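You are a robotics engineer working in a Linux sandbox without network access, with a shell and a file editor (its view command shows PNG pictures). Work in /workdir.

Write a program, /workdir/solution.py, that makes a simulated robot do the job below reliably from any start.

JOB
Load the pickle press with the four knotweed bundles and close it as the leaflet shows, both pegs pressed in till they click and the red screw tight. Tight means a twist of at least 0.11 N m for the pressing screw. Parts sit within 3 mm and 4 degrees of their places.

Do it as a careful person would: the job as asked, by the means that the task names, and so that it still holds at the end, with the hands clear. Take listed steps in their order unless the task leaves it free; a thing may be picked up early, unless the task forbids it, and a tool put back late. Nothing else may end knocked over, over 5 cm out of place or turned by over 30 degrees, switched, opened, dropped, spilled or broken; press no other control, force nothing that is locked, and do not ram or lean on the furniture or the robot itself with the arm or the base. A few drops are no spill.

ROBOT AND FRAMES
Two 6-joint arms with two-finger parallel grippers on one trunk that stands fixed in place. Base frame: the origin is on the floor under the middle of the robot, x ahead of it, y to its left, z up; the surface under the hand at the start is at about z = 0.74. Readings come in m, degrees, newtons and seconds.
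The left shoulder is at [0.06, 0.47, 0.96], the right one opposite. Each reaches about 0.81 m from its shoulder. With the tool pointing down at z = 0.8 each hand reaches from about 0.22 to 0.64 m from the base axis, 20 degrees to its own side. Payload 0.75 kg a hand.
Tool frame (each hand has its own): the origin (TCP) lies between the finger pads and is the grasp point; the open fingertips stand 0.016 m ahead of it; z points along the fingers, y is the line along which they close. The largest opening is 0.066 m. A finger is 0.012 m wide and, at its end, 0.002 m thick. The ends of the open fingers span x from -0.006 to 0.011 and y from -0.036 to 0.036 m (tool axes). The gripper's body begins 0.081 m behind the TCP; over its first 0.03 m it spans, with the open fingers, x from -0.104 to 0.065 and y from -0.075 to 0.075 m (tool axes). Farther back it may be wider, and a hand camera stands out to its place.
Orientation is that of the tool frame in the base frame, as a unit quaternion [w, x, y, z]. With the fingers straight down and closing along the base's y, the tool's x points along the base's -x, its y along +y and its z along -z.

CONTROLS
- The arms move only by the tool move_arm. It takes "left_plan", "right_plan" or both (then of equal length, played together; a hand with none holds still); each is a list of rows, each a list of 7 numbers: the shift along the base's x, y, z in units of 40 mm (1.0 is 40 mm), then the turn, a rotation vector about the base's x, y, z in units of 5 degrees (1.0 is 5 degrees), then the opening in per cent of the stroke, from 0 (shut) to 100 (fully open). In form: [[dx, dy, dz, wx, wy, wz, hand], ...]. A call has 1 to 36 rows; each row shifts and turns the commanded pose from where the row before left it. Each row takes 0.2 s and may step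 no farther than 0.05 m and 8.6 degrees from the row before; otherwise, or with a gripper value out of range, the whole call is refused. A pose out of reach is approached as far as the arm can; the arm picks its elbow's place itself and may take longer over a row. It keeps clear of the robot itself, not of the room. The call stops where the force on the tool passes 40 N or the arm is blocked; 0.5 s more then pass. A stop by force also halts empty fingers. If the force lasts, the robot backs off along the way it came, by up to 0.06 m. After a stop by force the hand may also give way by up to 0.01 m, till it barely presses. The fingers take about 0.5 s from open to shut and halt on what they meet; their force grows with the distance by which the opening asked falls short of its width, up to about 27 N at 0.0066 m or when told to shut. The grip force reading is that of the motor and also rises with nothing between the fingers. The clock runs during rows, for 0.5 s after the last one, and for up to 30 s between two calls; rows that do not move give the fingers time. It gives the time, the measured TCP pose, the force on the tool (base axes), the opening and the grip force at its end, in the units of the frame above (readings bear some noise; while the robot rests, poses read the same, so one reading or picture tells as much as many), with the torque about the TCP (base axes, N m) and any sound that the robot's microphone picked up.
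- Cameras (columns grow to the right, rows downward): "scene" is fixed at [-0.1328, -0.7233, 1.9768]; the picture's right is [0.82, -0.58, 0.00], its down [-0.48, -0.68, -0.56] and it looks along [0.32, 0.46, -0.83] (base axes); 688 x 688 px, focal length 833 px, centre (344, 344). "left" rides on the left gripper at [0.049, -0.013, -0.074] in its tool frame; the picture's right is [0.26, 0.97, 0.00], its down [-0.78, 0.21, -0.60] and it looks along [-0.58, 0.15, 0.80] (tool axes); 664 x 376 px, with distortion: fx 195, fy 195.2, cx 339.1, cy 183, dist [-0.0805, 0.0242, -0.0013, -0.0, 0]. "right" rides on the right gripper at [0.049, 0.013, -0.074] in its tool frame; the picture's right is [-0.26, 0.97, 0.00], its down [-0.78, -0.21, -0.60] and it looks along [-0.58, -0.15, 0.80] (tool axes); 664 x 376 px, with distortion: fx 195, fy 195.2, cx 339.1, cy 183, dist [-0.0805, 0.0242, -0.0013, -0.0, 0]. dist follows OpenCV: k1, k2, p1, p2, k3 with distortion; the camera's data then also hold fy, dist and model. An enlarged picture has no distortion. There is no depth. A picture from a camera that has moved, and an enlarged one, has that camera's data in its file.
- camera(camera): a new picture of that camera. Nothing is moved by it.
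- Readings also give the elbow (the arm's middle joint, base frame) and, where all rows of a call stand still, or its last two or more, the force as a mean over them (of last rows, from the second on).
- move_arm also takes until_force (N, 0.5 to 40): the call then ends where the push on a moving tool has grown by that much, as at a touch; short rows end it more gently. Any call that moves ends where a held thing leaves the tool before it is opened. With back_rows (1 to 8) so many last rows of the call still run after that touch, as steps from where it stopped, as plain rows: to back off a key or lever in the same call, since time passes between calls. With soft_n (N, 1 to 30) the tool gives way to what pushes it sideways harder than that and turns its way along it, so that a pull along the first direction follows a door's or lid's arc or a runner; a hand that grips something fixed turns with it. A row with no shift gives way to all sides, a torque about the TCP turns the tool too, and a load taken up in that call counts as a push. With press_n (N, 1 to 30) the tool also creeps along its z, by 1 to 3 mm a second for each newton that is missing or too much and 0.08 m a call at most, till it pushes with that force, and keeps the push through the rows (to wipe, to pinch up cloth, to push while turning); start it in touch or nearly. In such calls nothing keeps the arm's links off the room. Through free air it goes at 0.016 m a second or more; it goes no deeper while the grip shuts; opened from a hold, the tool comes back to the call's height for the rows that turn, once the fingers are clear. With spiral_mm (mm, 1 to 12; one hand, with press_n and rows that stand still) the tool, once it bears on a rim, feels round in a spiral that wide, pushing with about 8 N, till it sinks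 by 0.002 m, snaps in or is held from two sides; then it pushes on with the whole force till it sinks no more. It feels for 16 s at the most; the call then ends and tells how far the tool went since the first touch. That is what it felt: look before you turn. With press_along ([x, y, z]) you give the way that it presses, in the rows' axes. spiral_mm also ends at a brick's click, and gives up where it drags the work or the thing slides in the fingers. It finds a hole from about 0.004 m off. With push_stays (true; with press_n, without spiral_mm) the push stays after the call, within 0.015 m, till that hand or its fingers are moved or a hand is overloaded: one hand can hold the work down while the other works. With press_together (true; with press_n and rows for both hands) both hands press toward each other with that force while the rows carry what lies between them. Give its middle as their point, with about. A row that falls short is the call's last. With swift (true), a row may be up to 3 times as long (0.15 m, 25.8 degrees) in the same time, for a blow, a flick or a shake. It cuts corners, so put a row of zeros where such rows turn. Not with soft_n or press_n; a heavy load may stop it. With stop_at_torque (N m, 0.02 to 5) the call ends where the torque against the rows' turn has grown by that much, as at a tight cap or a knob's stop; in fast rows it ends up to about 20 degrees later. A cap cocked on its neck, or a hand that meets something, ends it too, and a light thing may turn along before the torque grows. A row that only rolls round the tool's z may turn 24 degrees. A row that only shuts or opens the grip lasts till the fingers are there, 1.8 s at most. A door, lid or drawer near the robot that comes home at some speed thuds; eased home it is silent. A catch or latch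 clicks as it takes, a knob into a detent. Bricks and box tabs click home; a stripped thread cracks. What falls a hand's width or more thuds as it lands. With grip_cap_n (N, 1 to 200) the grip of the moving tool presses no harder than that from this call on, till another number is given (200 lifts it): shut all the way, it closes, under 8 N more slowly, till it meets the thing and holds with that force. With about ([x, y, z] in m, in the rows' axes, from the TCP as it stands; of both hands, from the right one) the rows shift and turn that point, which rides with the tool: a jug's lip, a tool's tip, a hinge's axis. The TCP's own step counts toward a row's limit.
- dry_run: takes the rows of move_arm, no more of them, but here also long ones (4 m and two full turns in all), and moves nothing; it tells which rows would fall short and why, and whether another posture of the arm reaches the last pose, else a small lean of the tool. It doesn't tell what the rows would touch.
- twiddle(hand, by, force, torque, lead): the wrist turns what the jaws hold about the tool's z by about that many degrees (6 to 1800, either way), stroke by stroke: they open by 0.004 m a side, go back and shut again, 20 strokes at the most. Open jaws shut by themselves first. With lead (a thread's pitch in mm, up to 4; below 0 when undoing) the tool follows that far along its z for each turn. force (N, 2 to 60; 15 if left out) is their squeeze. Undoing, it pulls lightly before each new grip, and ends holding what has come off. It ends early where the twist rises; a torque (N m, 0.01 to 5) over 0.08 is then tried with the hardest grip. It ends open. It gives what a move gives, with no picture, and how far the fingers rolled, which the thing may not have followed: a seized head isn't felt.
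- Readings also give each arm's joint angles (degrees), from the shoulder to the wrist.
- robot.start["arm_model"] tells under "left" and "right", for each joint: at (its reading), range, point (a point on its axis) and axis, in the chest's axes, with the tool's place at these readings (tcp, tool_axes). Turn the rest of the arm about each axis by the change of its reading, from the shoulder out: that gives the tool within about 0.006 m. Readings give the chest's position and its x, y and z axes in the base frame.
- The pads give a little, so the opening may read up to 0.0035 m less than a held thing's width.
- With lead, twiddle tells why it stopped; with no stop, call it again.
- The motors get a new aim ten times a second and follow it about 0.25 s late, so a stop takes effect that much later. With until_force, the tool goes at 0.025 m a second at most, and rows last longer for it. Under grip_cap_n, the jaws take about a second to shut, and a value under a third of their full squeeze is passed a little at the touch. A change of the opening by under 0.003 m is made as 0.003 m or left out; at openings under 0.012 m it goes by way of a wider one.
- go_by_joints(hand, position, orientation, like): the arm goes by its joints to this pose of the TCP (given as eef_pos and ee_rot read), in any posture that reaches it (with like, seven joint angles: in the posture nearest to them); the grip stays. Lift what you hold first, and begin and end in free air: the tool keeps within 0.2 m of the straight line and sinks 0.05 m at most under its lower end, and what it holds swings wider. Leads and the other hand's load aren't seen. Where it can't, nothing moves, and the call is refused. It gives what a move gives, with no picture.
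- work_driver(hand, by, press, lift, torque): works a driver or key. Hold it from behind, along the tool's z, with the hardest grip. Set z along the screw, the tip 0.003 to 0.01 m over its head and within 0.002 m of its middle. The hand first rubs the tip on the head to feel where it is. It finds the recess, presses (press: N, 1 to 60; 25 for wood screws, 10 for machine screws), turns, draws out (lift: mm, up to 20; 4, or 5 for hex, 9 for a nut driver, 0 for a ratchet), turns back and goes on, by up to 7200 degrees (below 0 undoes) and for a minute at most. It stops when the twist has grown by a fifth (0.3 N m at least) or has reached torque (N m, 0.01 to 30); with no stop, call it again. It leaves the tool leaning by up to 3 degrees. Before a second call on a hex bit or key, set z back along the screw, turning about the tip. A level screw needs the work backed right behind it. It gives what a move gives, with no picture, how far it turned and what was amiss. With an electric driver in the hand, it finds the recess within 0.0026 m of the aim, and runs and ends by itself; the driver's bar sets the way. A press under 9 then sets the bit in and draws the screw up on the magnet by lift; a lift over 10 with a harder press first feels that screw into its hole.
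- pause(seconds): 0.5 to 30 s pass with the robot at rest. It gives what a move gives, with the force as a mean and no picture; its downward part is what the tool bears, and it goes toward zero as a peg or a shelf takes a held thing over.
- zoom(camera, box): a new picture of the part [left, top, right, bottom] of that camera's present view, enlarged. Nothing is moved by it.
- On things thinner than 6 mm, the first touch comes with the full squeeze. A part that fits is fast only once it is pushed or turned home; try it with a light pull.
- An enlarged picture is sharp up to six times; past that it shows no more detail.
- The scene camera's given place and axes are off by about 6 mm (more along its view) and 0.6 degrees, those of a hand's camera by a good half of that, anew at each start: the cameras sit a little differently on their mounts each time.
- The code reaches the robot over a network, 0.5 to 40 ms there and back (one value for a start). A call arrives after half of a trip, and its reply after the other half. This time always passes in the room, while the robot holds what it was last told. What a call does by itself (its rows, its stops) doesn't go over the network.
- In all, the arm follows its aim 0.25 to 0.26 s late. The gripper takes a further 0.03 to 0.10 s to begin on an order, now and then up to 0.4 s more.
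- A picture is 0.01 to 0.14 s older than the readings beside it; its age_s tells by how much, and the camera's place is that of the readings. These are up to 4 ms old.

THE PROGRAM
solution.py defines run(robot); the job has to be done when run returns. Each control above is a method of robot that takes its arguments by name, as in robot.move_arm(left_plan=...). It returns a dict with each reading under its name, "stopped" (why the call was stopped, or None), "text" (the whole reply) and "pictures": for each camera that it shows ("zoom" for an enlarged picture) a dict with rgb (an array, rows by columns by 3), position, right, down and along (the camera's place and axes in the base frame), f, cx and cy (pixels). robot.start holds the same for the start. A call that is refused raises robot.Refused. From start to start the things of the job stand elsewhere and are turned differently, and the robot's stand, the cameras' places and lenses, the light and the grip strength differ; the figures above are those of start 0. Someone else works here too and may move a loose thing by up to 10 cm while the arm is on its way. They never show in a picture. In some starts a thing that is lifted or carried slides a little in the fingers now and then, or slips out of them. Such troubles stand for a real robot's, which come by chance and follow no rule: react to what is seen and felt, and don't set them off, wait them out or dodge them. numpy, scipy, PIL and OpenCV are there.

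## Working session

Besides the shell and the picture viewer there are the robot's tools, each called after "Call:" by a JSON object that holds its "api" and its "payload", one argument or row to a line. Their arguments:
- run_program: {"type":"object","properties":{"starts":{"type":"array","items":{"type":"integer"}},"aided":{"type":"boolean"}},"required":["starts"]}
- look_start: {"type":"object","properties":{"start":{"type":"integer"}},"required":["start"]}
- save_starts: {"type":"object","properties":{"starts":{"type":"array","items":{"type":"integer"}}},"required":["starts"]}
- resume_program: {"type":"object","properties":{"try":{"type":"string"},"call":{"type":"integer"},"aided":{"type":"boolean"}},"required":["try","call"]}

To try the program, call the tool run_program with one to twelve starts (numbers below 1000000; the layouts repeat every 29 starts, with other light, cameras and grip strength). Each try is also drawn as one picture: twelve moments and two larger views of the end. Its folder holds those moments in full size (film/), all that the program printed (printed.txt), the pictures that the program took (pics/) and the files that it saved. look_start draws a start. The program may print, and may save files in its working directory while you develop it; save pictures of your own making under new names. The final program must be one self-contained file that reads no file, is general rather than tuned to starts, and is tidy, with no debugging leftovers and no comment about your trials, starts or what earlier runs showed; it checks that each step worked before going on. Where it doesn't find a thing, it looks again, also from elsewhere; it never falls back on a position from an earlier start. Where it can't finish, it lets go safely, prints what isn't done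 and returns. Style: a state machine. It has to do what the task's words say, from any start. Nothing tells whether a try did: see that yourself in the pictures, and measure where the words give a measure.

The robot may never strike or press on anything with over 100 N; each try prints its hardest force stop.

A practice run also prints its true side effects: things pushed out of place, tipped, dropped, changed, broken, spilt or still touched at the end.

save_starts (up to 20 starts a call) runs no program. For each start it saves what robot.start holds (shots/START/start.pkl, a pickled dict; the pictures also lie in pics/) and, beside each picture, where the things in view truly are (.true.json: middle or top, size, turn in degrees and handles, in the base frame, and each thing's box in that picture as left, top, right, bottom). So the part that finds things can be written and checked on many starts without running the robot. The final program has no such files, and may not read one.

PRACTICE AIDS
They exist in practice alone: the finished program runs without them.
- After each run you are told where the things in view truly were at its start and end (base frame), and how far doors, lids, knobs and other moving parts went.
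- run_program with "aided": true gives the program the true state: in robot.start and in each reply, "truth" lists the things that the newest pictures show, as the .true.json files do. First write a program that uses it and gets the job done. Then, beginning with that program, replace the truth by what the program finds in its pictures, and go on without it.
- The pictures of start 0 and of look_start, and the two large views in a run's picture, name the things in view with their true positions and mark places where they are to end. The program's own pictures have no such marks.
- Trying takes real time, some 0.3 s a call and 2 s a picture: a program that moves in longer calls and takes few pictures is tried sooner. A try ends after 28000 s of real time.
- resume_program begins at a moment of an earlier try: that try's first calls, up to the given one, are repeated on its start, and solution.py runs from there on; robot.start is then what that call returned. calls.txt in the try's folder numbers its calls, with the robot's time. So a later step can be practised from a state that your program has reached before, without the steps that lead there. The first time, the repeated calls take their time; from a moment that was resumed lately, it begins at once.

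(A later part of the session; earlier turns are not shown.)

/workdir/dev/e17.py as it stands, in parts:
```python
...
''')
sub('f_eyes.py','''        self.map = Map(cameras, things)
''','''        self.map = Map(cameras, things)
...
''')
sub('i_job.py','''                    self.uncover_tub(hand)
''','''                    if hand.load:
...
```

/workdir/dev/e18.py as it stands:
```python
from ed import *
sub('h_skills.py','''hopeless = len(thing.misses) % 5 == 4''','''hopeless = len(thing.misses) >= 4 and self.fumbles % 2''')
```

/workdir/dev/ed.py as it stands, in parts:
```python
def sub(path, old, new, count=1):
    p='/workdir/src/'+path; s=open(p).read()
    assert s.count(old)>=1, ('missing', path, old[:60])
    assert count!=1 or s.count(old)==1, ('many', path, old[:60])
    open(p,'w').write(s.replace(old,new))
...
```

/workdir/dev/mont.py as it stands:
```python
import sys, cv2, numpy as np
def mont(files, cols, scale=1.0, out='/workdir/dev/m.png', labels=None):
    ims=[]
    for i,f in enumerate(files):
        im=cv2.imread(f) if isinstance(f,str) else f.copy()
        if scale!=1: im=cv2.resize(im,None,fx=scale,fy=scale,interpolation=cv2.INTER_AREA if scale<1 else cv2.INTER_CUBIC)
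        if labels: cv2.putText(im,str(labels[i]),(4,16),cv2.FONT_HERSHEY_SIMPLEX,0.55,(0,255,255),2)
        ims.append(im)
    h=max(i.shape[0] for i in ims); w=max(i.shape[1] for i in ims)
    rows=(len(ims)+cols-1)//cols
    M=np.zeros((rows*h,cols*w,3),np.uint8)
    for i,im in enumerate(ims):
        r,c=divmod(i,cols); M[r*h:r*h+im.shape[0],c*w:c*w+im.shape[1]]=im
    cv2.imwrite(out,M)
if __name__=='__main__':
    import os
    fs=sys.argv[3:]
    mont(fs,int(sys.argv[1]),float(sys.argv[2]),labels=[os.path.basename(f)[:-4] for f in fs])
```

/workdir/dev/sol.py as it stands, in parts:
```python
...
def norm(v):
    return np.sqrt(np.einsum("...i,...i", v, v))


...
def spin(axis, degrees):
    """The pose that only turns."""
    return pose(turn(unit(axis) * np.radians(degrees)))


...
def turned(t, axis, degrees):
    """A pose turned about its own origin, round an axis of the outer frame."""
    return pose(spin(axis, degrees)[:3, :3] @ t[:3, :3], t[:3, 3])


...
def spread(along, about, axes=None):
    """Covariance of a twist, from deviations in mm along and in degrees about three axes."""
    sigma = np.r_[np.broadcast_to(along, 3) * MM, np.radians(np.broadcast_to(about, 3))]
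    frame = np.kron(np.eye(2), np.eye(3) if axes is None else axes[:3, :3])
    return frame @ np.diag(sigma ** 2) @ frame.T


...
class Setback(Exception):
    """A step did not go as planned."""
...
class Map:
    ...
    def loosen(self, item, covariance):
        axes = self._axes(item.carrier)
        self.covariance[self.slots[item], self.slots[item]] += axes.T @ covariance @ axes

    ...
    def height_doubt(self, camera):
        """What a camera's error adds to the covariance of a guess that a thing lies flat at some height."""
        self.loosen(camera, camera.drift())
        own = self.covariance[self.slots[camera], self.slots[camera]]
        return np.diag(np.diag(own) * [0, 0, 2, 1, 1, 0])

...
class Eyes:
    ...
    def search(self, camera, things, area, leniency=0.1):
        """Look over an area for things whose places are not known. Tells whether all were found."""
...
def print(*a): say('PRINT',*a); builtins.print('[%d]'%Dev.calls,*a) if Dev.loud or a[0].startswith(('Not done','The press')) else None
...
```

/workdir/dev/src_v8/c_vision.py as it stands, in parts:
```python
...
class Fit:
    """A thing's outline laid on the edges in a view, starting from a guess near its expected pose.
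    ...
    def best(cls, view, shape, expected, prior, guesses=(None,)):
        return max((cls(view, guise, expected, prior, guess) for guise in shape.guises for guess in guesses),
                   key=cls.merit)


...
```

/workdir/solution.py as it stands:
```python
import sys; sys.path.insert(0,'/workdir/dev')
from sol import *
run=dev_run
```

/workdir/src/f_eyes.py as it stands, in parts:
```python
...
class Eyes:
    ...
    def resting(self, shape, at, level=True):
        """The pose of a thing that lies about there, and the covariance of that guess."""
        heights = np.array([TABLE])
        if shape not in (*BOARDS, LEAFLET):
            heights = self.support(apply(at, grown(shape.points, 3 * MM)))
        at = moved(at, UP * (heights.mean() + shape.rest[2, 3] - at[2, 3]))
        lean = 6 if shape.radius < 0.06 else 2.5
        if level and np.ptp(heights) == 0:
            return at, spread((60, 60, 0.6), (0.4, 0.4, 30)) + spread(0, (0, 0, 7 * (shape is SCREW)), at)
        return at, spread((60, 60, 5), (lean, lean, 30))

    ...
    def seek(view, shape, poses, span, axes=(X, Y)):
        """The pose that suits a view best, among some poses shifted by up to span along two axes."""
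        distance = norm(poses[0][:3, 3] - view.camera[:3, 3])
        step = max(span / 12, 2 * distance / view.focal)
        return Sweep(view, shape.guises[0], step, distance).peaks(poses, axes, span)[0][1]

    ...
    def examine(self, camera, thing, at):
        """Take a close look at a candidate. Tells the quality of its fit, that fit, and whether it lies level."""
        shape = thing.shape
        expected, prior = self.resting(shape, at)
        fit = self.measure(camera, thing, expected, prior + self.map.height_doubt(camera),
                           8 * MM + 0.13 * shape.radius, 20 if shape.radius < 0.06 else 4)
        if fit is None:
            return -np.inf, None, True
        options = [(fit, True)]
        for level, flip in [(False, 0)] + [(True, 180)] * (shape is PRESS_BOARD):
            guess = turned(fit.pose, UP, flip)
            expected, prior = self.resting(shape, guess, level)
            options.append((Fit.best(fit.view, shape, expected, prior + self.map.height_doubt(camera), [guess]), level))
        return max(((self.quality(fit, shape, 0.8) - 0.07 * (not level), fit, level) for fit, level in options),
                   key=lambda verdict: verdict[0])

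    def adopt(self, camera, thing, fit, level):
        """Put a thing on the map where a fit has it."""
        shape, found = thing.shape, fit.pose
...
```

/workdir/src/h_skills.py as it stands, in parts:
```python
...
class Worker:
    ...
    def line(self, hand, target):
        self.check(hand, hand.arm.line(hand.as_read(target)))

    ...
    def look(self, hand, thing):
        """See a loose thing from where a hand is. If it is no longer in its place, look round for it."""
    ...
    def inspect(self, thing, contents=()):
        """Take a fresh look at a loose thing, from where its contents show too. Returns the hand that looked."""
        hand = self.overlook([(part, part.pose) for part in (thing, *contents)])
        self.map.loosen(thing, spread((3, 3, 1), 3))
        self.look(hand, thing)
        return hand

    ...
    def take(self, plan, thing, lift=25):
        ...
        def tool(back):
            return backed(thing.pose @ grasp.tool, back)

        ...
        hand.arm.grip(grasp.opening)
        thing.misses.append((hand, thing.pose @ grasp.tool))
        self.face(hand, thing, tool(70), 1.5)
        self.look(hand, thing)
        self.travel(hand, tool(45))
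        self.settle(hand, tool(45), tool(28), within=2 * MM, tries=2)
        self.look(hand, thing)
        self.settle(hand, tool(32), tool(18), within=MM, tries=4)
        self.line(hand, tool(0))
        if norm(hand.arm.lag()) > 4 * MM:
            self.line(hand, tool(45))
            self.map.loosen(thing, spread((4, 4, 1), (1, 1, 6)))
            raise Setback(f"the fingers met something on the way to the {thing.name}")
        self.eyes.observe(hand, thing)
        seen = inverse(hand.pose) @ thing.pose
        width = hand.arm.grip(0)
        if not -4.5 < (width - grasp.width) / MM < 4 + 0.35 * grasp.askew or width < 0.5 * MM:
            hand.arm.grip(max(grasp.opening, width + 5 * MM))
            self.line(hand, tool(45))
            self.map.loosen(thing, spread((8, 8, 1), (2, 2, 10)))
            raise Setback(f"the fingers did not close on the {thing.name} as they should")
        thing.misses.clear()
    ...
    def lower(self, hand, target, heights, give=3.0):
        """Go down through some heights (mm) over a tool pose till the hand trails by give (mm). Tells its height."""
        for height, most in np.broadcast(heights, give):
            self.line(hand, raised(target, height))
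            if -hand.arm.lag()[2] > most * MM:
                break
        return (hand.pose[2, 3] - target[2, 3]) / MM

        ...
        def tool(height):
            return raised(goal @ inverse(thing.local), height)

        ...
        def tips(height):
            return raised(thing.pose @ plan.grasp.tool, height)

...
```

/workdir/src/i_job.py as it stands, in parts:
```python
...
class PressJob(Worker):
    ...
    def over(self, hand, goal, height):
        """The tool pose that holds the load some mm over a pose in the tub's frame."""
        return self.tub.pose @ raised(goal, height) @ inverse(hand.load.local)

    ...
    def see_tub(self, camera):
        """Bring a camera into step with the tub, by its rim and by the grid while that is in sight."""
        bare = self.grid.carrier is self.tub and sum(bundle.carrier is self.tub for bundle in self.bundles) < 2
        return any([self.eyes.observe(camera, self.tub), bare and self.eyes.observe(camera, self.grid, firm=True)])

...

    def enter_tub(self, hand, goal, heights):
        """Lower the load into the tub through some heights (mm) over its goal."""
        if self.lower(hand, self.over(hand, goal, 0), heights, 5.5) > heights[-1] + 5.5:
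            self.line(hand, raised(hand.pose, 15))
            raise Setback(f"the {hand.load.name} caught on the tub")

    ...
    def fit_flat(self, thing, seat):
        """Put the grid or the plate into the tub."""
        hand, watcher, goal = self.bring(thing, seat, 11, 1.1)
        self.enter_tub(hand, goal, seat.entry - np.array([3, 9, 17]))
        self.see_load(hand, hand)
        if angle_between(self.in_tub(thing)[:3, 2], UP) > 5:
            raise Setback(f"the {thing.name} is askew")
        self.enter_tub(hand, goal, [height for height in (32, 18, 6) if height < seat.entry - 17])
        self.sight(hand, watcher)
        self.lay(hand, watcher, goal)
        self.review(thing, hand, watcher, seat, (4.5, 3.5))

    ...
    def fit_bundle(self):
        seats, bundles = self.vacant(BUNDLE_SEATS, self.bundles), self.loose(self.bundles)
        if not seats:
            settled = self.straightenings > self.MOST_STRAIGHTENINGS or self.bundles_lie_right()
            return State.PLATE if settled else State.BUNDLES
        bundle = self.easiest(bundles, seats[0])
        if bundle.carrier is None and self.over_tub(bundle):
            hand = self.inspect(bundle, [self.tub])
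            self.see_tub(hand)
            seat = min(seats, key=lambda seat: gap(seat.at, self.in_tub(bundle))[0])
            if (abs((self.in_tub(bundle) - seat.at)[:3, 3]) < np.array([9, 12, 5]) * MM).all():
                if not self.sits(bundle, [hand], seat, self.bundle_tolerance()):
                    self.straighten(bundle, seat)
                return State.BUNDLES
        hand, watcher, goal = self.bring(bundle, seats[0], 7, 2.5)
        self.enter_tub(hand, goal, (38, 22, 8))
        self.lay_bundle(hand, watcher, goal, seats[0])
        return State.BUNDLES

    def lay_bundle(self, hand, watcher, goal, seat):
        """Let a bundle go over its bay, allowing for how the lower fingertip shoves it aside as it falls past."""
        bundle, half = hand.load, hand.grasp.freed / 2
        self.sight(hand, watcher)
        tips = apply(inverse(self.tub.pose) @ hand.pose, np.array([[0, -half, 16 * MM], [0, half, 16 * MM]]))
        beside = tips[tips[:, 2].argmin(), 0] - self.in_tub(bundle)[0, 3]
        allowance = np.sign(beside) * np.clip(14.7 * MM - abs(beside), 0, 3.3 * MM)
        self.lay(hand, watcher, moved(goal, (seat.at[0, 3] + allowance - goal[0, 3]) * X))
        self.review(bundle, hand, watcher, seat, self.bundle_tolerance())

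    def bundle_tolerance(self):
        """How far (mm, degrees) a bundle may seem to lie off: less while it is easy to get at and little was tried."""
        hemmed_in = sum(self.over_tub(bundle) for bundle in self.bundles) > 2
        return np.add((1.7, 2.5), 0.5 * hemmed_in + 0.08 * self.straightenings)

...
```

```bash
cd /workdir; ls runs/063_start64/pics | grep -E '^9[67].*png' | tr '\n' ' '; python3 dev/mont.py 2 0.9 runs/063_start64/pics/06[79]_zoom.png $(ls runs/063_start64/pics/9[67]*png | sed -n '2p;9p')
```

```text
970_zoom.png 971_zoom.png 974_zoom.png 978_zoom.png 
```

```bash
cd /workdir; ls runs/063_start64/pics | grep png | sed 's/_zoom.png//' | tr '\n' ' ' | cut -c1-400; echo; ls runs/063_start64/pics | grep png | tail -3; python3 dev/mont.py 2 0.9 runs/063_start64/pics/06[5-8]_zoom.png
```

```text
000_left.png 000_right.png 000_scene.png 004 006 008 011 015 016 017 018 019 020 021 022 023 024 025 026 027 029 031 032 033 034 035 036 038 039 041 042 043 044 045 046 047 048 049 050 051 053 056 057 058 059 060 061 063 065 066 067 068 069 072 073 074 075 076 077 080 081 082 083 084 087 088 089 090 091 094 095 096 097 098 099 1000 1012 1013 1014 1015 1016 1020 1021 1022 1023 1024 1025 1026 1029 1

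997_zoom.png
998_zoom.png
999_zoom.png
```

View /workdir/dev/m.png

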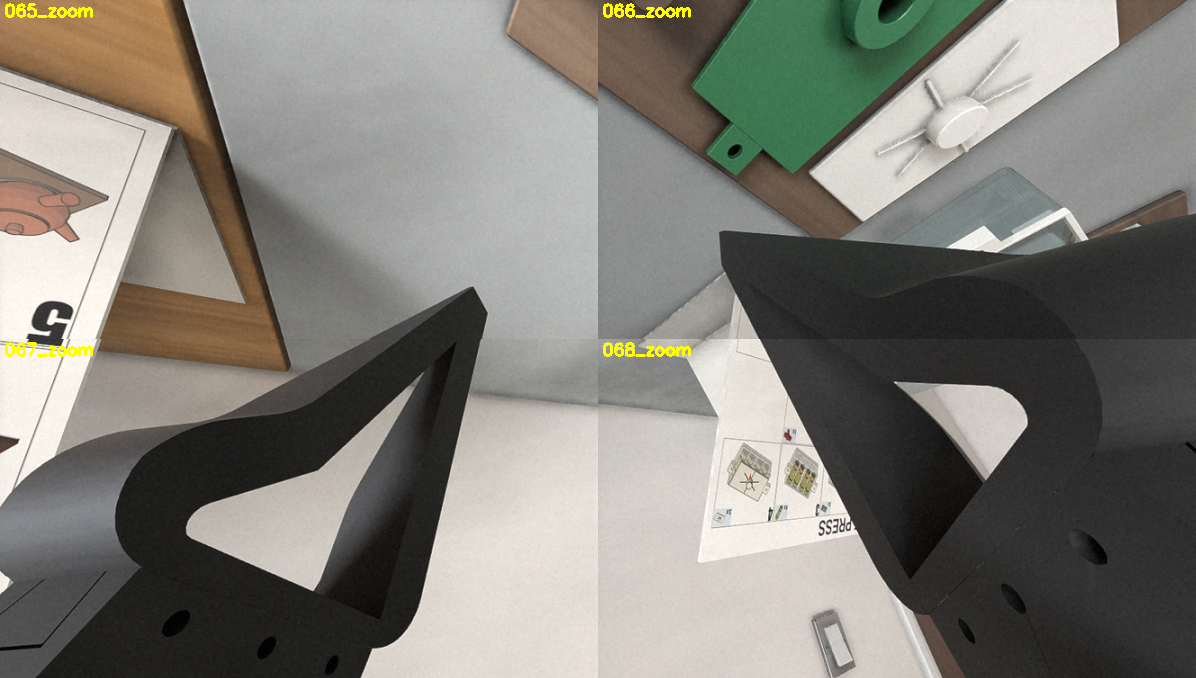

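```bash
cd /workdir; python3 dev/mont.py 2 0.8 runs/063_start64/pics/{069,970,974,978}_zoom.png
```

```text
(no output)
```

View /workdir/dev/m.png

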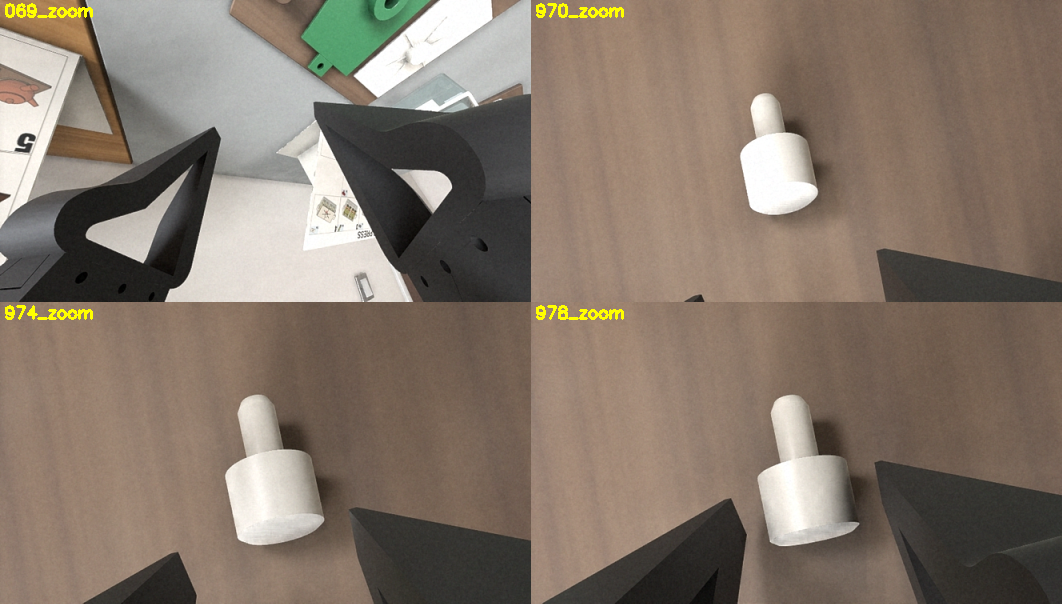

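```bash
cd /workdir; cat > dev/pic.py <<'E'
import sys,glob,re,os
d='/workdir/runs/'+sys.argv[1]
calls=[int(l.split()[0]) for l in open(d+'/calls.txt') if re.search(r's (zoom|camera)',l)]
pics=sorted([f for f in glob.glob(d+'/pics/*.png') if not os.path.basename(f).startswith('000')],key=lambda f:int(os.path.basename(f).split('_')[0]))
print(len(calls),len(pics),file=sys.stderr)
print(*[pics[calls.index(int(c))] for c in sys.argv[2:]])
E
python3 dev/mont.py 2 0.8 $(python3 dev/pic.py 063_start64 67 112 965 975)
```

```text
644 644
```

View /workdir/dev/m.png

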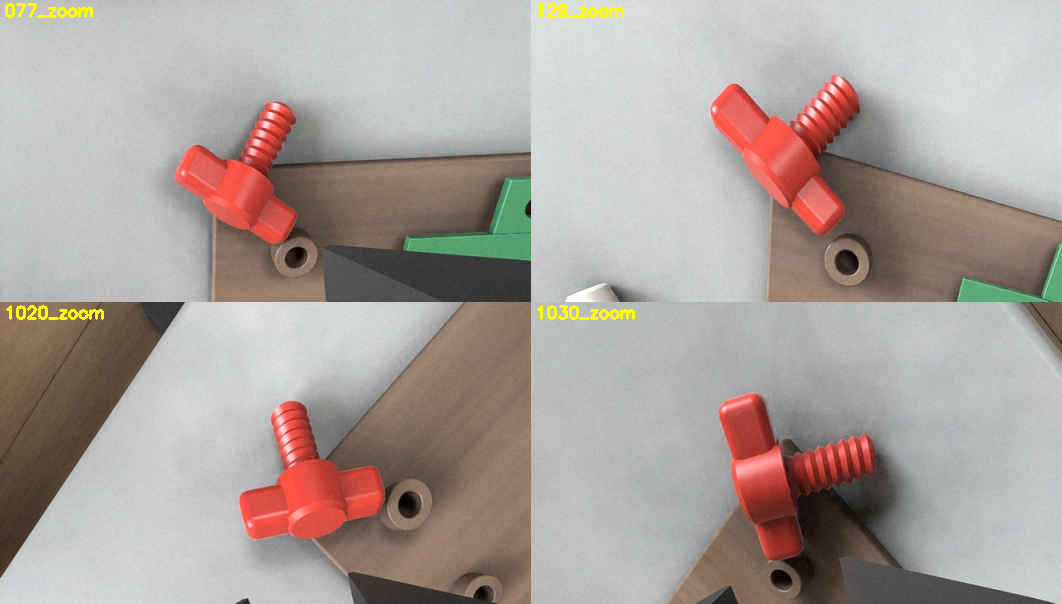

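```bash
cd /workdir; cat > dev/e19.py <<'E'
from ed import *
sub('f_eyes.py','''            expected, prior = self.resting(shape, guess, level)
            options.append((Fit.best(fit.view, shape, expected, prior + self.map.height_doubt(camera), [guess]), level))
''','''            expected, prior = self.resting(shape, guess, level)
            guesses = [guess]
            if shape.radius < 0.06 and isinstance(camera, Hand) and 0.35 < fit.match < shape.fair:
                guesses += [self.seek(fit.view, shape, [turned(expected @ spin(X, pitch), UP, yaw) for yaw in (-8, 0, 8)],
                                      12 * MM) for pitch in (-22, -11, 11, 22)]
            options.append((Fit.best(fit.view, shape, expected, prior + self.map.height_doubt(camera), guesses), level))
''')
sub('f_eyes.py','lean = 6 if shape.radius < 0.06 else 2.5','lean = 8 if shape.radius < 0.06 else 2.5')
sub('i_job.py','''    def enter_tub(self, hand, goal, heights):
        """Lower the load into the tub through some heights (mm) over its goal."""
        if self.lower(hand, self.over(hand, goal, 0), heights, 5.5) > heights[-1] + 5.5:''','''    def enter_tub(self, hand, goal, heights, give=5.5):
        """Lower the load into the tub through some heights over its goal; the hand may trail by give (all mm)."""
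        if self.lower(hand, self.over(hand, goal, 0), heights, give) > heights[-1] + give:''')
sub('i_job.py','''seat.entry - np.array([3, 9, 17]))''','''seat.entry - np.array([3, 9, 17]), 2.9)''')
sub('i_job.py','''            hand = self.inspect(bundle, [self.tub])
            self.see_tub(hand)
''','''            hand = self.inspect(self.tub, [bundle, bundle])
            self.map.loosen(bundle, spread((2, 2, 1), 2))
            self.look(hand, bundle)
''')
sub('i_job.py','''        allowance = np.sign(beside) * np.clip(14.7 * MM - abs(beside), 0, 3.3 * MM)
''','''        tipped = np.ptp(tips[:, 2]) > 0.7 * half
        allowance = np.sign(beside) * np.clip(14.7 * MM - abs(beside), 1.7 * MM * tipped, 3.4 * MM)
''')
sub('i_job.py','np.add((1.7, 2.5),','np.add((1.7, 2.1),')
sub('h_skills.py','''        self.line(hand, tool(0))
        if norm(hand.arm.lag()) > 4 * MM:
            self.line(hand, tool(45))
            self.map.loosen(thing, spread((4, 4, 1), (1, 1, 6)))
            raise Setback(f"the fingers met something on the way to the {thing.name}")
''','''        for back in (8, 0):
            self.line(hand, tool(back))
            if norm(hand.arm.lag()) > 4 * MM:
                self.line(hand, tool(45))
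                self.map.loosen(thing, spread((4, 4, 1), (1, 1, 6)))
                raise Setback(f"the fingers met something on the way to the {thing.name}")
''')
E
cd dev; python3 e19.py; cd ..; grep -n "class Fit" -A75 src/c_vision.py; ls runs/063_start64/ck_SURVEY*
```

```text
158:class Fit:
159-    """A thing's outline laid on the edges in a view, starting from a guess near its expected pose.
160-
161-    twist: from the expected pose to the one found; covariance: of that twist
162-    match: share of the visible outline that lies on edges; shown: share of the outline that is visible
163-    marked: the match of its holes and marks alone
164-    """
165-
166-    REACHES = (12, 8, 5, 3, 2, 2)
167-    FAINT = 0.03
168-    INDEPENDENT_POINTS = 40
169-
170-    def __init__(self, view, shape, expected, prior, guess=None):
171-        self.view, self.twist = view, np.zeros(6) if guess is None else twist_to(expected, guess)
172-        self.covariance, self.surprise = prior, 0.0
173-        self.match = self.marked = self.shown = 0.0
174-        self.pose = nudged(expected, self.twist)
175-        stiffness = np.linalg.inv(prior)
176-        for reach in self.REACHES:
177-            seen, normals, inner = view.outline(shape, self.pose)
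178-            if len(seen) < 8:
179-                return
180-            slopes = view.gradients(seen, normals, self.pose[:3, 3])
181-            offsets, strengths = view.edges(shape, seen, normals, inner, reach)
182-            trust = np.clip(strengths / 0.12, 0, 1) * (strengths > self.FAINT)
183-            trust *= min(0.5, self.INDEPENDENT_POINTS / len(offsets))
184-            step = np.zeros(6)
185-            for scale in reach / np.array([1, 2, 3, 4, 4]):
186-                weights = trust / (1 + ((offsets - slopes @ step) / max(scale, 1.0)) ** 2) ** 2
187-                information = slopes.T @ (slopes * weights[:, None]) + stiffness
188-                step = np.linalg.solve(information, slopes.T @ (weights * offsets) - stiffness @ self.twist)
189-            self.pose = nudged(self.pose, step)
190-            self.twist = twist_to(expected, self.pose)
191-        self.covariance = np.linalg.inv(information)
192-        hits = (strengths > self.FAINT) & (abs(offsets - slopes @ step) < 1.5)
193-        self.match, self.marked = hits.mean(), hits[inner].sum() / max(inner.sum(), 8)
194-        self.shown = len(offsets) / max(len(view.outline(shape, self.pose, whole=True)[0]), 1)
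195-        self.surprise = np.sqrt(self.twist @ stiffness @ self.twist)
196-
197-    def merit(self):
198-        mistaken = any(norm(self.pose[:3, 3] - twin) < 16 * MM for twin in self.view.twins)
199-        return self.match - 0.01 * self.surprise - 0.8 * max(0.25 - self.shown, 0) - mistaken
200-
201-    @classmethod
202-    def best(cls, view, shape, expected, prior, guesses=(None,)):
203-        return max((cls(view, guise, expected, prior, guess) for guise in shape.guises for guess in guesses),
204-                   key=cls.merit)
205-
206-
207-class Sweep:
208-    """Scores a shape's outline against a view's edges at every place of a lattice on a plane."""
209-
210-    DIRECTIONS = 24
211-    UNSEEN = 0.2
212-
213-    def __init__(self, view, shape, step, distance):
214-        self.view, self.shape, self.step = view, shape, step
215-        self.scale = min(1.0, 1.5 * distance / (step * view.focal))
216-        size = np.maximum(np.round(view.size * self.scale).astype(int), 8)
217-        self.scale = size / view.size
218-        colours = cv2.GaussianBlur(cv2.resize(view.log, size, interpolation=cv2.INTER_AREA), (0, 0), 0.8)
219-        slopes = []
220-        for tone in np.float32(shape.glance):
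221-            dx, dy = cv2.Sobel(colours @ tone, -1, 1, 0) / 4, cv2.Sobel(colours @ tone, -1, 0, 1) / 4
222-            slopes.append((dx, dy) / (np.hypot(dx, dy) + 0.04))
223-        hidden = cv2.resize(view.hidden * 255, size, interpolation=cv2.INTER_AREA) > 0
224-        self.answers = []
225-        for angle in np.arange(self.DIRECTIONS) * 2 * np.pi / self.DIRECTIONS:
226-            cos, sin = np.float32([np.cos(angle), np.sin(angle)])
227-            answer = np.max([np.maximum(-cos * dx - sin * dy, 0) for dx, dy in slopes], axis=0) ** 3
228-            answer[hidden] = self.UNSEEN
229-            self.answers.append(answer)
230-
231-    def scores(self, at, axes, cells, points):
232-        """Mean answer for the pose shifted by -cells..cells steps along each of two axes."""
233-        view, size = self.view, 2 * cells + 1
runs/063_start64/ck_SURVEY_159.pkl
runs/063_start64/ck_SURVEY_2.pkl
runs/063_start64/ck_SURVEY_219.pkl
runs/063_start64/ck_SURVEY_278.pkl
runs/063_start64/ck_SURVEY_337.pkl
runs/063_start64/ck_SURVEY_99.pkl
```

```bash
cd /workdir; ls; ls dev | head -100; wc -l src/*; grep -n "surprise" src/*.py
```

```text
dev
pics
runs
shots
solution.py
src
start0
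__pycache__
base.py
brief.sh
build.py
dev.txt
e10.py
e11.py
e12.py
e13.py
e14.py
e15.py
e16.py
e17.py
e18.py
e19.py
e5.py
e6.py
e7.py
e8.py
e9.py
e_009_start15.pkl
e_009_start18.pkl
e_009_start4.pkl
ed.py
edata.py
emodel.py
eng0.py
ent.py
fin.py
final_safe1.py
fingerfit.py
fn.sh
hook.py
lag.py
lib0.py
m.png
m1.png
mont.py
od.py
off.py
pic.py
plot.py
rect.py
rel.py
rel2.py
rel3.py
rel4.py
shapefit.py
shapefit2.py
sol.py
src_v1
src_v2
src_v3
src_v4
src_v5
src_v6
src_v7
src_v8
sum.sh
t1.py
t10.py
t11.py
t12.py
t13.py
t14.py
t15.py
t16.py
t17.py
t18.py
t19.py
t2.py
t20.py
t21.py
t22.py
t23.py
t24.py
t25.py
t26.py
t27.py
t28.py
t29.py
t3.py
t30.py
t31.py
t32.py
t33.py
t34.py
t35.py
t36.py
t4.py
t5.py
t6.py
t7.py
t8.py
t9.py
truths.py
u1.py
u2.py
u3.py
u4.py
   129 src/a_geometry.py
   202 src/b_shapes.py
   267 src/c_vision.py
   203 src/d_arm.py
   240 src/e_map.py
   316 src/f_eyes.py
   331 src/g_planner.py
   435 src/h_skills.py
   641 src/i_job.py
  2764 total
src/c_vision.py:172:        self.covariance, self.surprise = prior, 0.0
src/c_vision.py:195:        self.surprise = np.sqrt(self.twist @ stiffness @ self.twist)
src/c_vision.py:199:        return self.match - 0.01 * self.surprise - 0.8 * max(0.25 - self.shown, 0) - mistaken
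src/f_eyes.py:88:        return fit is not None and fit.merit() >= shape.fair - 0.23 and fit.shown >= 0.06 and fit.surprise < 6
src/f_eyes.py:120:            if (fit.match < shape.fair or fit.surprise > 3.5) and not firm:
src/f_eyes.py:123:                gain = other.merit() - fit.merit() + 0.1 * (fit.surprise > 3.5)
src/f_eyes.py:217:        return (fit.match - shape.fair - 0.5 * max(shown - fit.shown, 0) - (fit.surprise > 6)
```

```bash
cd /workdir; cat dev/build.py; cat dev/x14.py; cat dev/ed.py; cat dev/sum.sh; cat dev/fn.sh
```

```text
import glob,sys
src=''.join(open(f).read() for f in sorted(glob.glob('/workdir/src/?_*.py')))
if 'final' in sys.argv: open('/workdir/solution.py','w').write(src)
else:
    open('/workdir/dev/sol.py','w').write(src+'\n\n'+open('/workdir/dev/hook.py').read())
    exp=[a for a in sys.argv[1:] if a.endswith('.py')]
    open('/workdir/solution.py','w').write("import sys; sys.path.insert(0,'/workdir/dev')\nfrom sol import *\n"+(open(exp[0]).read() if exp else 'run=dev_run\n'))
def run(robot): dev_run(robot, ck='/workdir/runs/061_start9/ck_PEGS_613.pkl')
def sub(path, old, new, count=1):
    p='/workdir/src/'+path; s=open(p).read()
    assert s.count(old)>=1, ('missing', path, old[:60])
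    assert count!=1 or s.count(old)==1, ('many', path, old[:60])
    open(p,'w').write(s.replace(old,new))
def between(path, start, end, new):
    p='/workdir/src/'+path; s=open(p).read()
    i=s.index(start); j=s.index(end,i+1) if end else len(s)
    open(p,'w').write(s[:i]+new+s[j:])
#!/bin/bash
# usage: sum.sh 056 [width]
for d in /workdir/runs/$1_start*; do echo "== ${d##*/}"; grep -E 'PRINT|STOP|CRASH' $d/dev.txt | grep -v 'torque grew\|loaded and closed' | sed 's/PRINT Trying to [^:]*://; s/; the commanded pose.*//; s/STOP stopped in//' | cut -c1-${2:-110}; grep FINAL $d/dev.txt | grep -o '[GB]([^)]*)' | tr '\n' ' '; echo; done
rng () 
{ 
    awk -F'[][ ]' -v a=$2 -v b=$3 '$2>=a && $2<=b' runs/$1/dev.txt | grep -E "${4:-.}" | cut -c1-${5:-150}
}
```

```bash
cd /workdir; cat src/a_geometry.py src/b_shapes.py
```

```text
from contextlib import suppress
from copy import copy
from enum import Enum
from functools import cached_property, lru_cache
from itertools import product

import cv2
import numpy as np
from scipy.spatial.transform import Rotation

MM = 0.001
X, Y, UP = np.eye(3)


# ---------------------------------------------------------------- poses

def norm(v):
    return np.sqrt(np.einsum("...i,...i", v, v))


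def unit(v):
    v = np.asarray(v, float)
    return v / np.maximum(norm(v), 1e-12)[..., None]


def turn(vector):
    """Rotation matrix of a rotation vector in radians."""
    return cv2.Rodrigues(np.asarray(vector, float).reshape(3, 1))[0]


def turn_vector(rot):
    return Rotation.from_matrix(rot).as_rotvec()


def pose(rot=None, at=(0.0, 0.0, 0.0)):
    out = np.eye(4)
    if rot is not None:
        out[:3, :3] = rot
    out[:3, 3] = at
    return out


def shift(x=0.0, y=0.0, z=0.0):
    """The pose that only shifts, by so many millimetres."""
    return pose(at=np.array([x, y, z]) * MM)


def spin(axis, degrees):
    """The pose that only turns."""
    return pose(turn(unit(axis) * np.radians(degrees)))


def moved(t, by):
    out = np.array(t)
    out[..., :3, 3] += by
    return out


def raised(t, mm):
    return moved(t, UP * mm * MM)


def backed(t, mm):
    return t @ shift(z=-mm)


def turned(t, axis, degrees):
    """A pose turned about its own origin, round an axis of the outer frame."""
    return pose(spin(axis, degrees)[:3, :3] @ t[:3, :3], t[:3, 3])


def nudged(t, twist):
    """A pose shifted by twist[:3] and turned about its own origin by twist[3:]."""
    return pose(turn(twist[3:]) @ t[:3, :3], t[:3, 3] + twist[:3])


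def twist_to(a, b):
    """The twist that nudges pose a to pose b."""
    return np.r_[b[:3, 3] - a[:3, 3], turn_vector(b[:3, :3] @ a[:3, :3].T)]


def inverse(t):
    return pose(t[:3, :3].T, -t[:3, :3].T @ t[:3, 3])


def apply(t, points):
    return np.asarray(points, float) @ np.swapaxes(t[..., :3, :3], -1, -2) + (
        t[:3, 3] if t.ndim == 2 else t[..., None, :3, 3])


def yaw_of(t):
    return np.degrees(np.arctan2(t[1, 0], t[0, 0]))


def angle_between(a, b):
    return np.degrees(np.arccos(np.clip((unit(a) * unit(b)).sum(-1), -1.0, 1.0)))


def align(a, b):
    """The smallest rotation that takes direction a to direction b."""
    return spin(np.cross(a, b) + 1e-12, angle_between(a, b))[:3, :3]


def gap(a, b):
    """Distance (m) and angle (degrees) between two poses."""
    twist = twist_to(a, b)
    return norm(twist[:3]), np.degrees(norm(twist[3:]))


def blend(a, b, share):
    return nudged(a, share * twist_to(a, b))


def spread(along, about, axes=None):
    """Covariance of a twist, from deviations in mm along and in degrees about three axes."""
    sigma = np.r_[np.broadcast_to(along, 3) * MM, np.radians(np.broadcast_to(about, 3))]
    frame = np.kron(np.eye(2), np.eye(3) if axes is None else axes[:3, :3])
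    return frame @ np.diag(sigma ** 2) @ frame.T


def box_distance(at, boxes, points):
    """Distance from each point to the nearest of some boxes (low and high corners in the frame at)."""
    offsets = np.asarray(points, np.float32) - np.float32(at[:3, 3])
    local = np.float32(at[:3, :3].T) @ offsets.reshape(-1, 3).T
    nearest = np.inf
    for low, high in np.float32(boxes)[..., None]:
        beyond = np.maximum(low - local, local - high)
        nearest = np.minimum(nearest, np.sqrt((np.maximum(beyond, 0) ** 2).sum(0)) + np.minimum(beyond.max(0), 0))
    return nearest.reshape(offsets.shape[:-1])


# ---------------------------------------------------------------- shapes (sizes in mm)

TABLE = 0.74
BOARD_TOP = TABLE + 8 * MM
WHITE, GREEN, RED, STALK, WOOD = np.array(
    [(1 / 3, 1 / 3, 1 / 3), (-1, 1, 0), (0.5, -0.5, 0), (0.1, 0.7, -0.8), (0.7, -0.5, -0.7)])


def block(x, y, z):
    """Corners of a box. A single number stands for the range from minus to plus that."""
    x, y, z = [(-side, side) if np.isscalar(side) else side for side in (x, y, z)]
    return np.array([[a, b, c] for a in x for b in y for c in z]) * MM


def ring(radius, z, x=0.0, y=0.0, corners=36):
    angle = np.arange(corners) * 2 * np.pi / corners
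    return np.column_stack([x + radius * np.cos(angle), y + radius * np.sin(angle),
                            np.full(corners, z)]) * MM


def rod(radius, z, x=0.0, y=0.0, corners=36):
    return np.vstack([ring(radius, end, x, y, corners) for end in z])


def bevelled_rod(radius, z, bevel):
    return np.vstack([rod(radius - bevel, z), rod(radius, (z[0] + bevel, z[1] - bevel))])


def rounded(halves, radius):
    """A box with rounded edges."""
    ways = unit([way for way in np.ndindex(3, 3, 3) if any(way)])
    octant = np.subtract(halves, radius) + radius * ways
    return np.vstack([octant * signs for signs in block(1, 1, 1)])


def lattice(piece, spacing):
    """Points on the surface of a piece with eight corners in the order that block gives them."""
    corners = piece.reshape(2, 2, 2, 3)
    counts = [int(norm(np.diff(corners, axis=axis)).max() / spacing) + 2 for axis in range(3)]
    shares = np.stack(np.meshgrid(*[np.linspace(0, 1, count) for count in counts]), -1).reshape(-1, 3)
    shares = shares[((shares == 0) | (shares == 1)).any(1)]
    weights = np.stack([1 - shares, shares], 1)
    return np.einsum("ni,nj,nk,ijkd->nd", weights[..., 0], weights[..., 1], weights[..., 2], corners)


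class Shape:
    """What a kind of thing looks like and what room it takes.

    tones: weights of the log colours in which it stands out from its surroundings
    glance: the tones by which it is first sought, if not just the first of these
    solids: convex pieces whose union gives its outline; holes: dark rings on its upper faces
    marks: further edges on it, each as a point, a way along it and the way it faces; ink: the tone that falls there
    rest: its pose when it lies on a surface at height 0; period: yaw after which it looks the same
    unseen: pieces that take room but show no outline; grain: the finest detail worth a pixel
    lit: the pieces that show instead where only the upper faces catch the light
    fair: the share of its outline that lies on edges in a fair picture
    ragged: by what share one of its kind may look bigger or smaller than another
    """

    def __init__(self, tones, solids, holes=(), marks=np.zeros((0, 3, 3)), ink=WHITE, rest=np.eye(4), period=180,
                 unseen=(), grain=0.2, lit=None, fair=0.88, glance=None, ragged=0.0):
        self.tones, self.solids, self.holes, self.marks, self.ink = np.atleast_2d(tones), solids, holes, marks, ink
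        self.glance = self.tones[:1] if glance is None else glance
        self.guises = [self] if lit is None else [Shape(tones, lit, holes, marks), self]
        self.rest, self.period, self.grain, self.fair, self.ragged = rest, period, grain * MM, fair, ragged
        self.boxes = np.array([[piece.min(0), piece.max(0)] for piece in [*solids, *unseen]])
        self.opaque = self.boxes[:len(solids)]
        self.points = np.vstack(solids)
        self.radius = norm(self.points).max()
        self.bounds = block(*np.array([self.points.min(0), self.points.max(0)]).T / MM)

    @cached_property
    def blocks(self):
        return [block(*box.T / MM) for box in self.boxes]

    @cached_property
    def skin(self):
        """Points all over the room that it takes."""
        return np.vstack([lattice(piece, 15 * MM) for piece in self.blocks])

    @cached_property
    def brims(self):
        """Close-set points along the upper edges of its pieces."""
        return np.vstack([np.linspace(piece[a], piece[b], int(norm(piece[a] - piece[b]) / (3 * MM)) + 2)
                          for piece in self.blocks for a, b in ((1, 3), (3, 7), (7, 5), (5, 1))])


LUG = 96


def tub_walls(z):
    return [block(84, (50, 54), z), block(84, (-54, -50), z),
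            block((80, 84), 54, z), block((-84, -80), 54, z)]


def lugs(z):
    return [block((84, 108), 16, z), block((-108, -84), 16, z)]


def stalks():
    """Six stalks in a hexagon round a core, lying along y."""
    outer = [rod(4.93, (-43, 43), 10 * np.cos(a), 10 * np.sin(a), 12) for a in np.radians(range(0, 360, 60))]
    return [apply(spin(X, 90), piece) for piece in outer + [rod(9, (-41, 41), corners=6)]]


def ties():
    """Both edges of the two strings round a bundle."""
    faces = [turn(np.radians(degrees) * Y) for degrees in range(0, 360, 60)]
    return np.array([np.array([np.array([x, y + 1.5 * side, 14.2]) * MM, side * X, UP]) @ face
                     for face in faces for y in (-24, 24) for side in (-1, 1) for x in (-5.4, -1.8, 1.8, 5.4)])


def slots():
    """The edges of the grid's slots. Each counts only from the side from which it hides the wall under it."""
    marks = []
    for x in (np.arange(-9, 9) + 0.5) * 8.39:
        for y, half in [(-30.5, 11.5), (30.5, 11.5)] + [(0, 13)] * int(abs(x) > 15):
            spots = [(side * X, (1.7 * side, along)) for side in (-1, 1) for along in (-5, 5)]
            spots += [(side * Y, (0, half * side)) for side in (-1, 1)]
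            marks += [(np.r_[x + dx, y + dy, 4] * MM, np.cross(out, UP), unit(out + 0.45 * UP))
                      for out, (dx, dy) in spots if abs(abs(x) - 41.5) > 6]
    return np.array(marks)


def knob_top():
    return np.array([(point, unit(np.cross(UP, point)), UP) for point in ring(14, 21, corners=20)])


TUB = Shape(WHITE, tub_walls((61, 66)) + lugs((52.5, 66)), [ring(4.75, 66, x) for x in (-LUG, LUG)],
            unseen=tub_walls((0, 61)) + [block(84, 54, (0, 4))], lit=tub_walls((65.9, 66)) + lugs((65.9, 66)))
GRID = Shape(WHITE, [block(78, 48, (0, 4)), block(6, 20, (4, 26))], marks=slots(),
             unseen=[block((40, 43), 45, (4, 12)), block((-43, -40), 45, (4, 12))],
             lit=[block(78, 48, (3.9, 4)), block(6, 20, (4, 26))])
PLATE = Shape(WHITE, [block(78, 48, (0, 4.5)), rod(14, (4.5, 21))], marks=knob_top(),
              lit=[block(78, 48, (4.4, 4.5)), rod(14, (4.5, 21))])
LID = Shape(GREEN, [block(84, 54, (5.5, 10)), block(108, 16, (5.5, 10)), rod(19, (10, 26))],
            [ring(5.1, 10, x) for x in (-LUG, LUG)] + [ring(8.2, 26)])
LID_SEAT = shift(z=60.5)
LIDDED_TUB = Shape(GREEN, [apply(LID_SEAT, piece) for piece in LID.solids],
                   [apply(LID_SEAT, hole) for hole in LID.holes], unseen=[block(84, 54, (0, 66))] + lugs((52.5, 66)))
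BUNDLE = Shape([STALK, GREEN, 0.4 * WHITE], stalks(), marks=ties(), ink=GREEN, rest=shift(z=13.66),
               grain=0.55, fair=0.75, ragged=0.045)
PEG = Shape([WHITE, GREEN, -0.4 * WHITE],
            [bevelled_rod(10.05, (-7.5, 7.5), 0.6), bevelled_rod(4.45, (-23.3, -6), 1.1)],
            rest=shift(z=10) @ spin(X, 90), period=360, grain=0.25, fair=0.75, glance=[3 * WHITE, -1.5 * WHITE])
SCREW = Shape(RED, [bevelled_rod(12.8, (-9, 9), 0.6), rounded((28, 7, 7.9), 3.8) + 0.6 * MM * UP,
                    bevelled_rod(7.2, (-39.6, -7), 1.3)],
              rest=shift(z=13) @ spin(X, 90), period=360, grain=0.4, fair=0.8)
BUNDLE_BOARD = Shape(WOOD, [block(125, 110, (0, 8))], grain=0.8, fair=0.8)
SOCKETS = ((-82, 9.5, 4.8, 23), (-26, 9.5, 4.8, 23), (57, 14, 8.3, 28))
PRESS_BOARD = Shape(WOOD, [block(160, 115, (0, 8))], [ring(bore, top, 123, y) for y, _, bore, top in SOCKETS],
                    period=360, unseen=[rod(radius, (8, top), 123, y) for y, radius, _, top in SOCKETS],
                    grain=0.8, fair=0.8)
BOARDS = (BUNDLE_BOARD, PRESS_BOARD)
LEAFLET = Shape(WHITE, [block(210, (0, 303), (-2, 0))], rest=spin(X, 61), period=360,
                unseen=[block(200, (0, 290), (-170, 0))], grain=1.5, fair=0.8)
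ROBOT_BODY = Shape(WHITE, [block((-400, 178), 650, (700, 820))]
                   + [block((-40, 160), (y - 100, y + 100), (820, 1030)) for y in (-470, 470)])
LIMB = Shape(-WHITE, [block((-40, 340), 42, 42)])
NEXT_TABLE = Shape(WHITE, [block((-200, 500), (-1200, -645), (0, 280))])


def fingers(width, backs=(0, 64), margin=0.0):
    """The two fingers in the tool frame at an opening (m), between two distances from their tips."""
    pieces = []
    for side in (1, -1):
        corners = []
        for back in (backs[0] - margin, backs[1]):
            inner = width / 2 / MM
            for x in (-2.1 - 0.32 * back - margin, 7.7 + 0.218 * back + margin):
                for y in (inner + 0.083 * back - margin, inner + 1.64 + 0.4 * back + margin):
                    corners.append([x, side * y, 16 - back])
        pieces.append(np.array(corners) * MM)
    return pieces


def finger_distance(points, width):
    """Distance from points in the tool frame to the fingers at an opening, or a little less."""
    x, side, back = points[..., 0], abs(points[..., 1]) - width / 2, 16 * MM - points[..., 2]
    return np.max([(side - 1.64 * MM - 0.4 * back) / 1.08, 0.083 * back - side, x - 7.7 * MM - 0.218 * back,
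                   -x - 2.1 * MM - 0.32 * back, -back, back - 64 * MM], axis=0)


def finger_roots(width):
    inner = width / 2 / MM
    return [block(27, (side * (inner + 1), side * (inner + 25)), (-85, -47)) for side in (1, -1)]


HAND_BODY = [block(24, 75, (-125, -81)), block((-104, 65), 30, (-111, -81)),
             block((-135, 65), 36, (-160, -111)), block(45, 45, (-230, -160))]


@lru_cache(maxsize=64)
def hand_shape(width):
    stretches = [fingers(width, backs) for backs in ((0, 12), (12, 28), (28, 46), (46, 64))]
    return Shape(-WHITE, HAND_BODY + finger_roots(width) + sum(stretches, []))


def grown(piece, margin):
    return piece + margin * np.sign(np.round(piece - piece.mean(0), 6))
```

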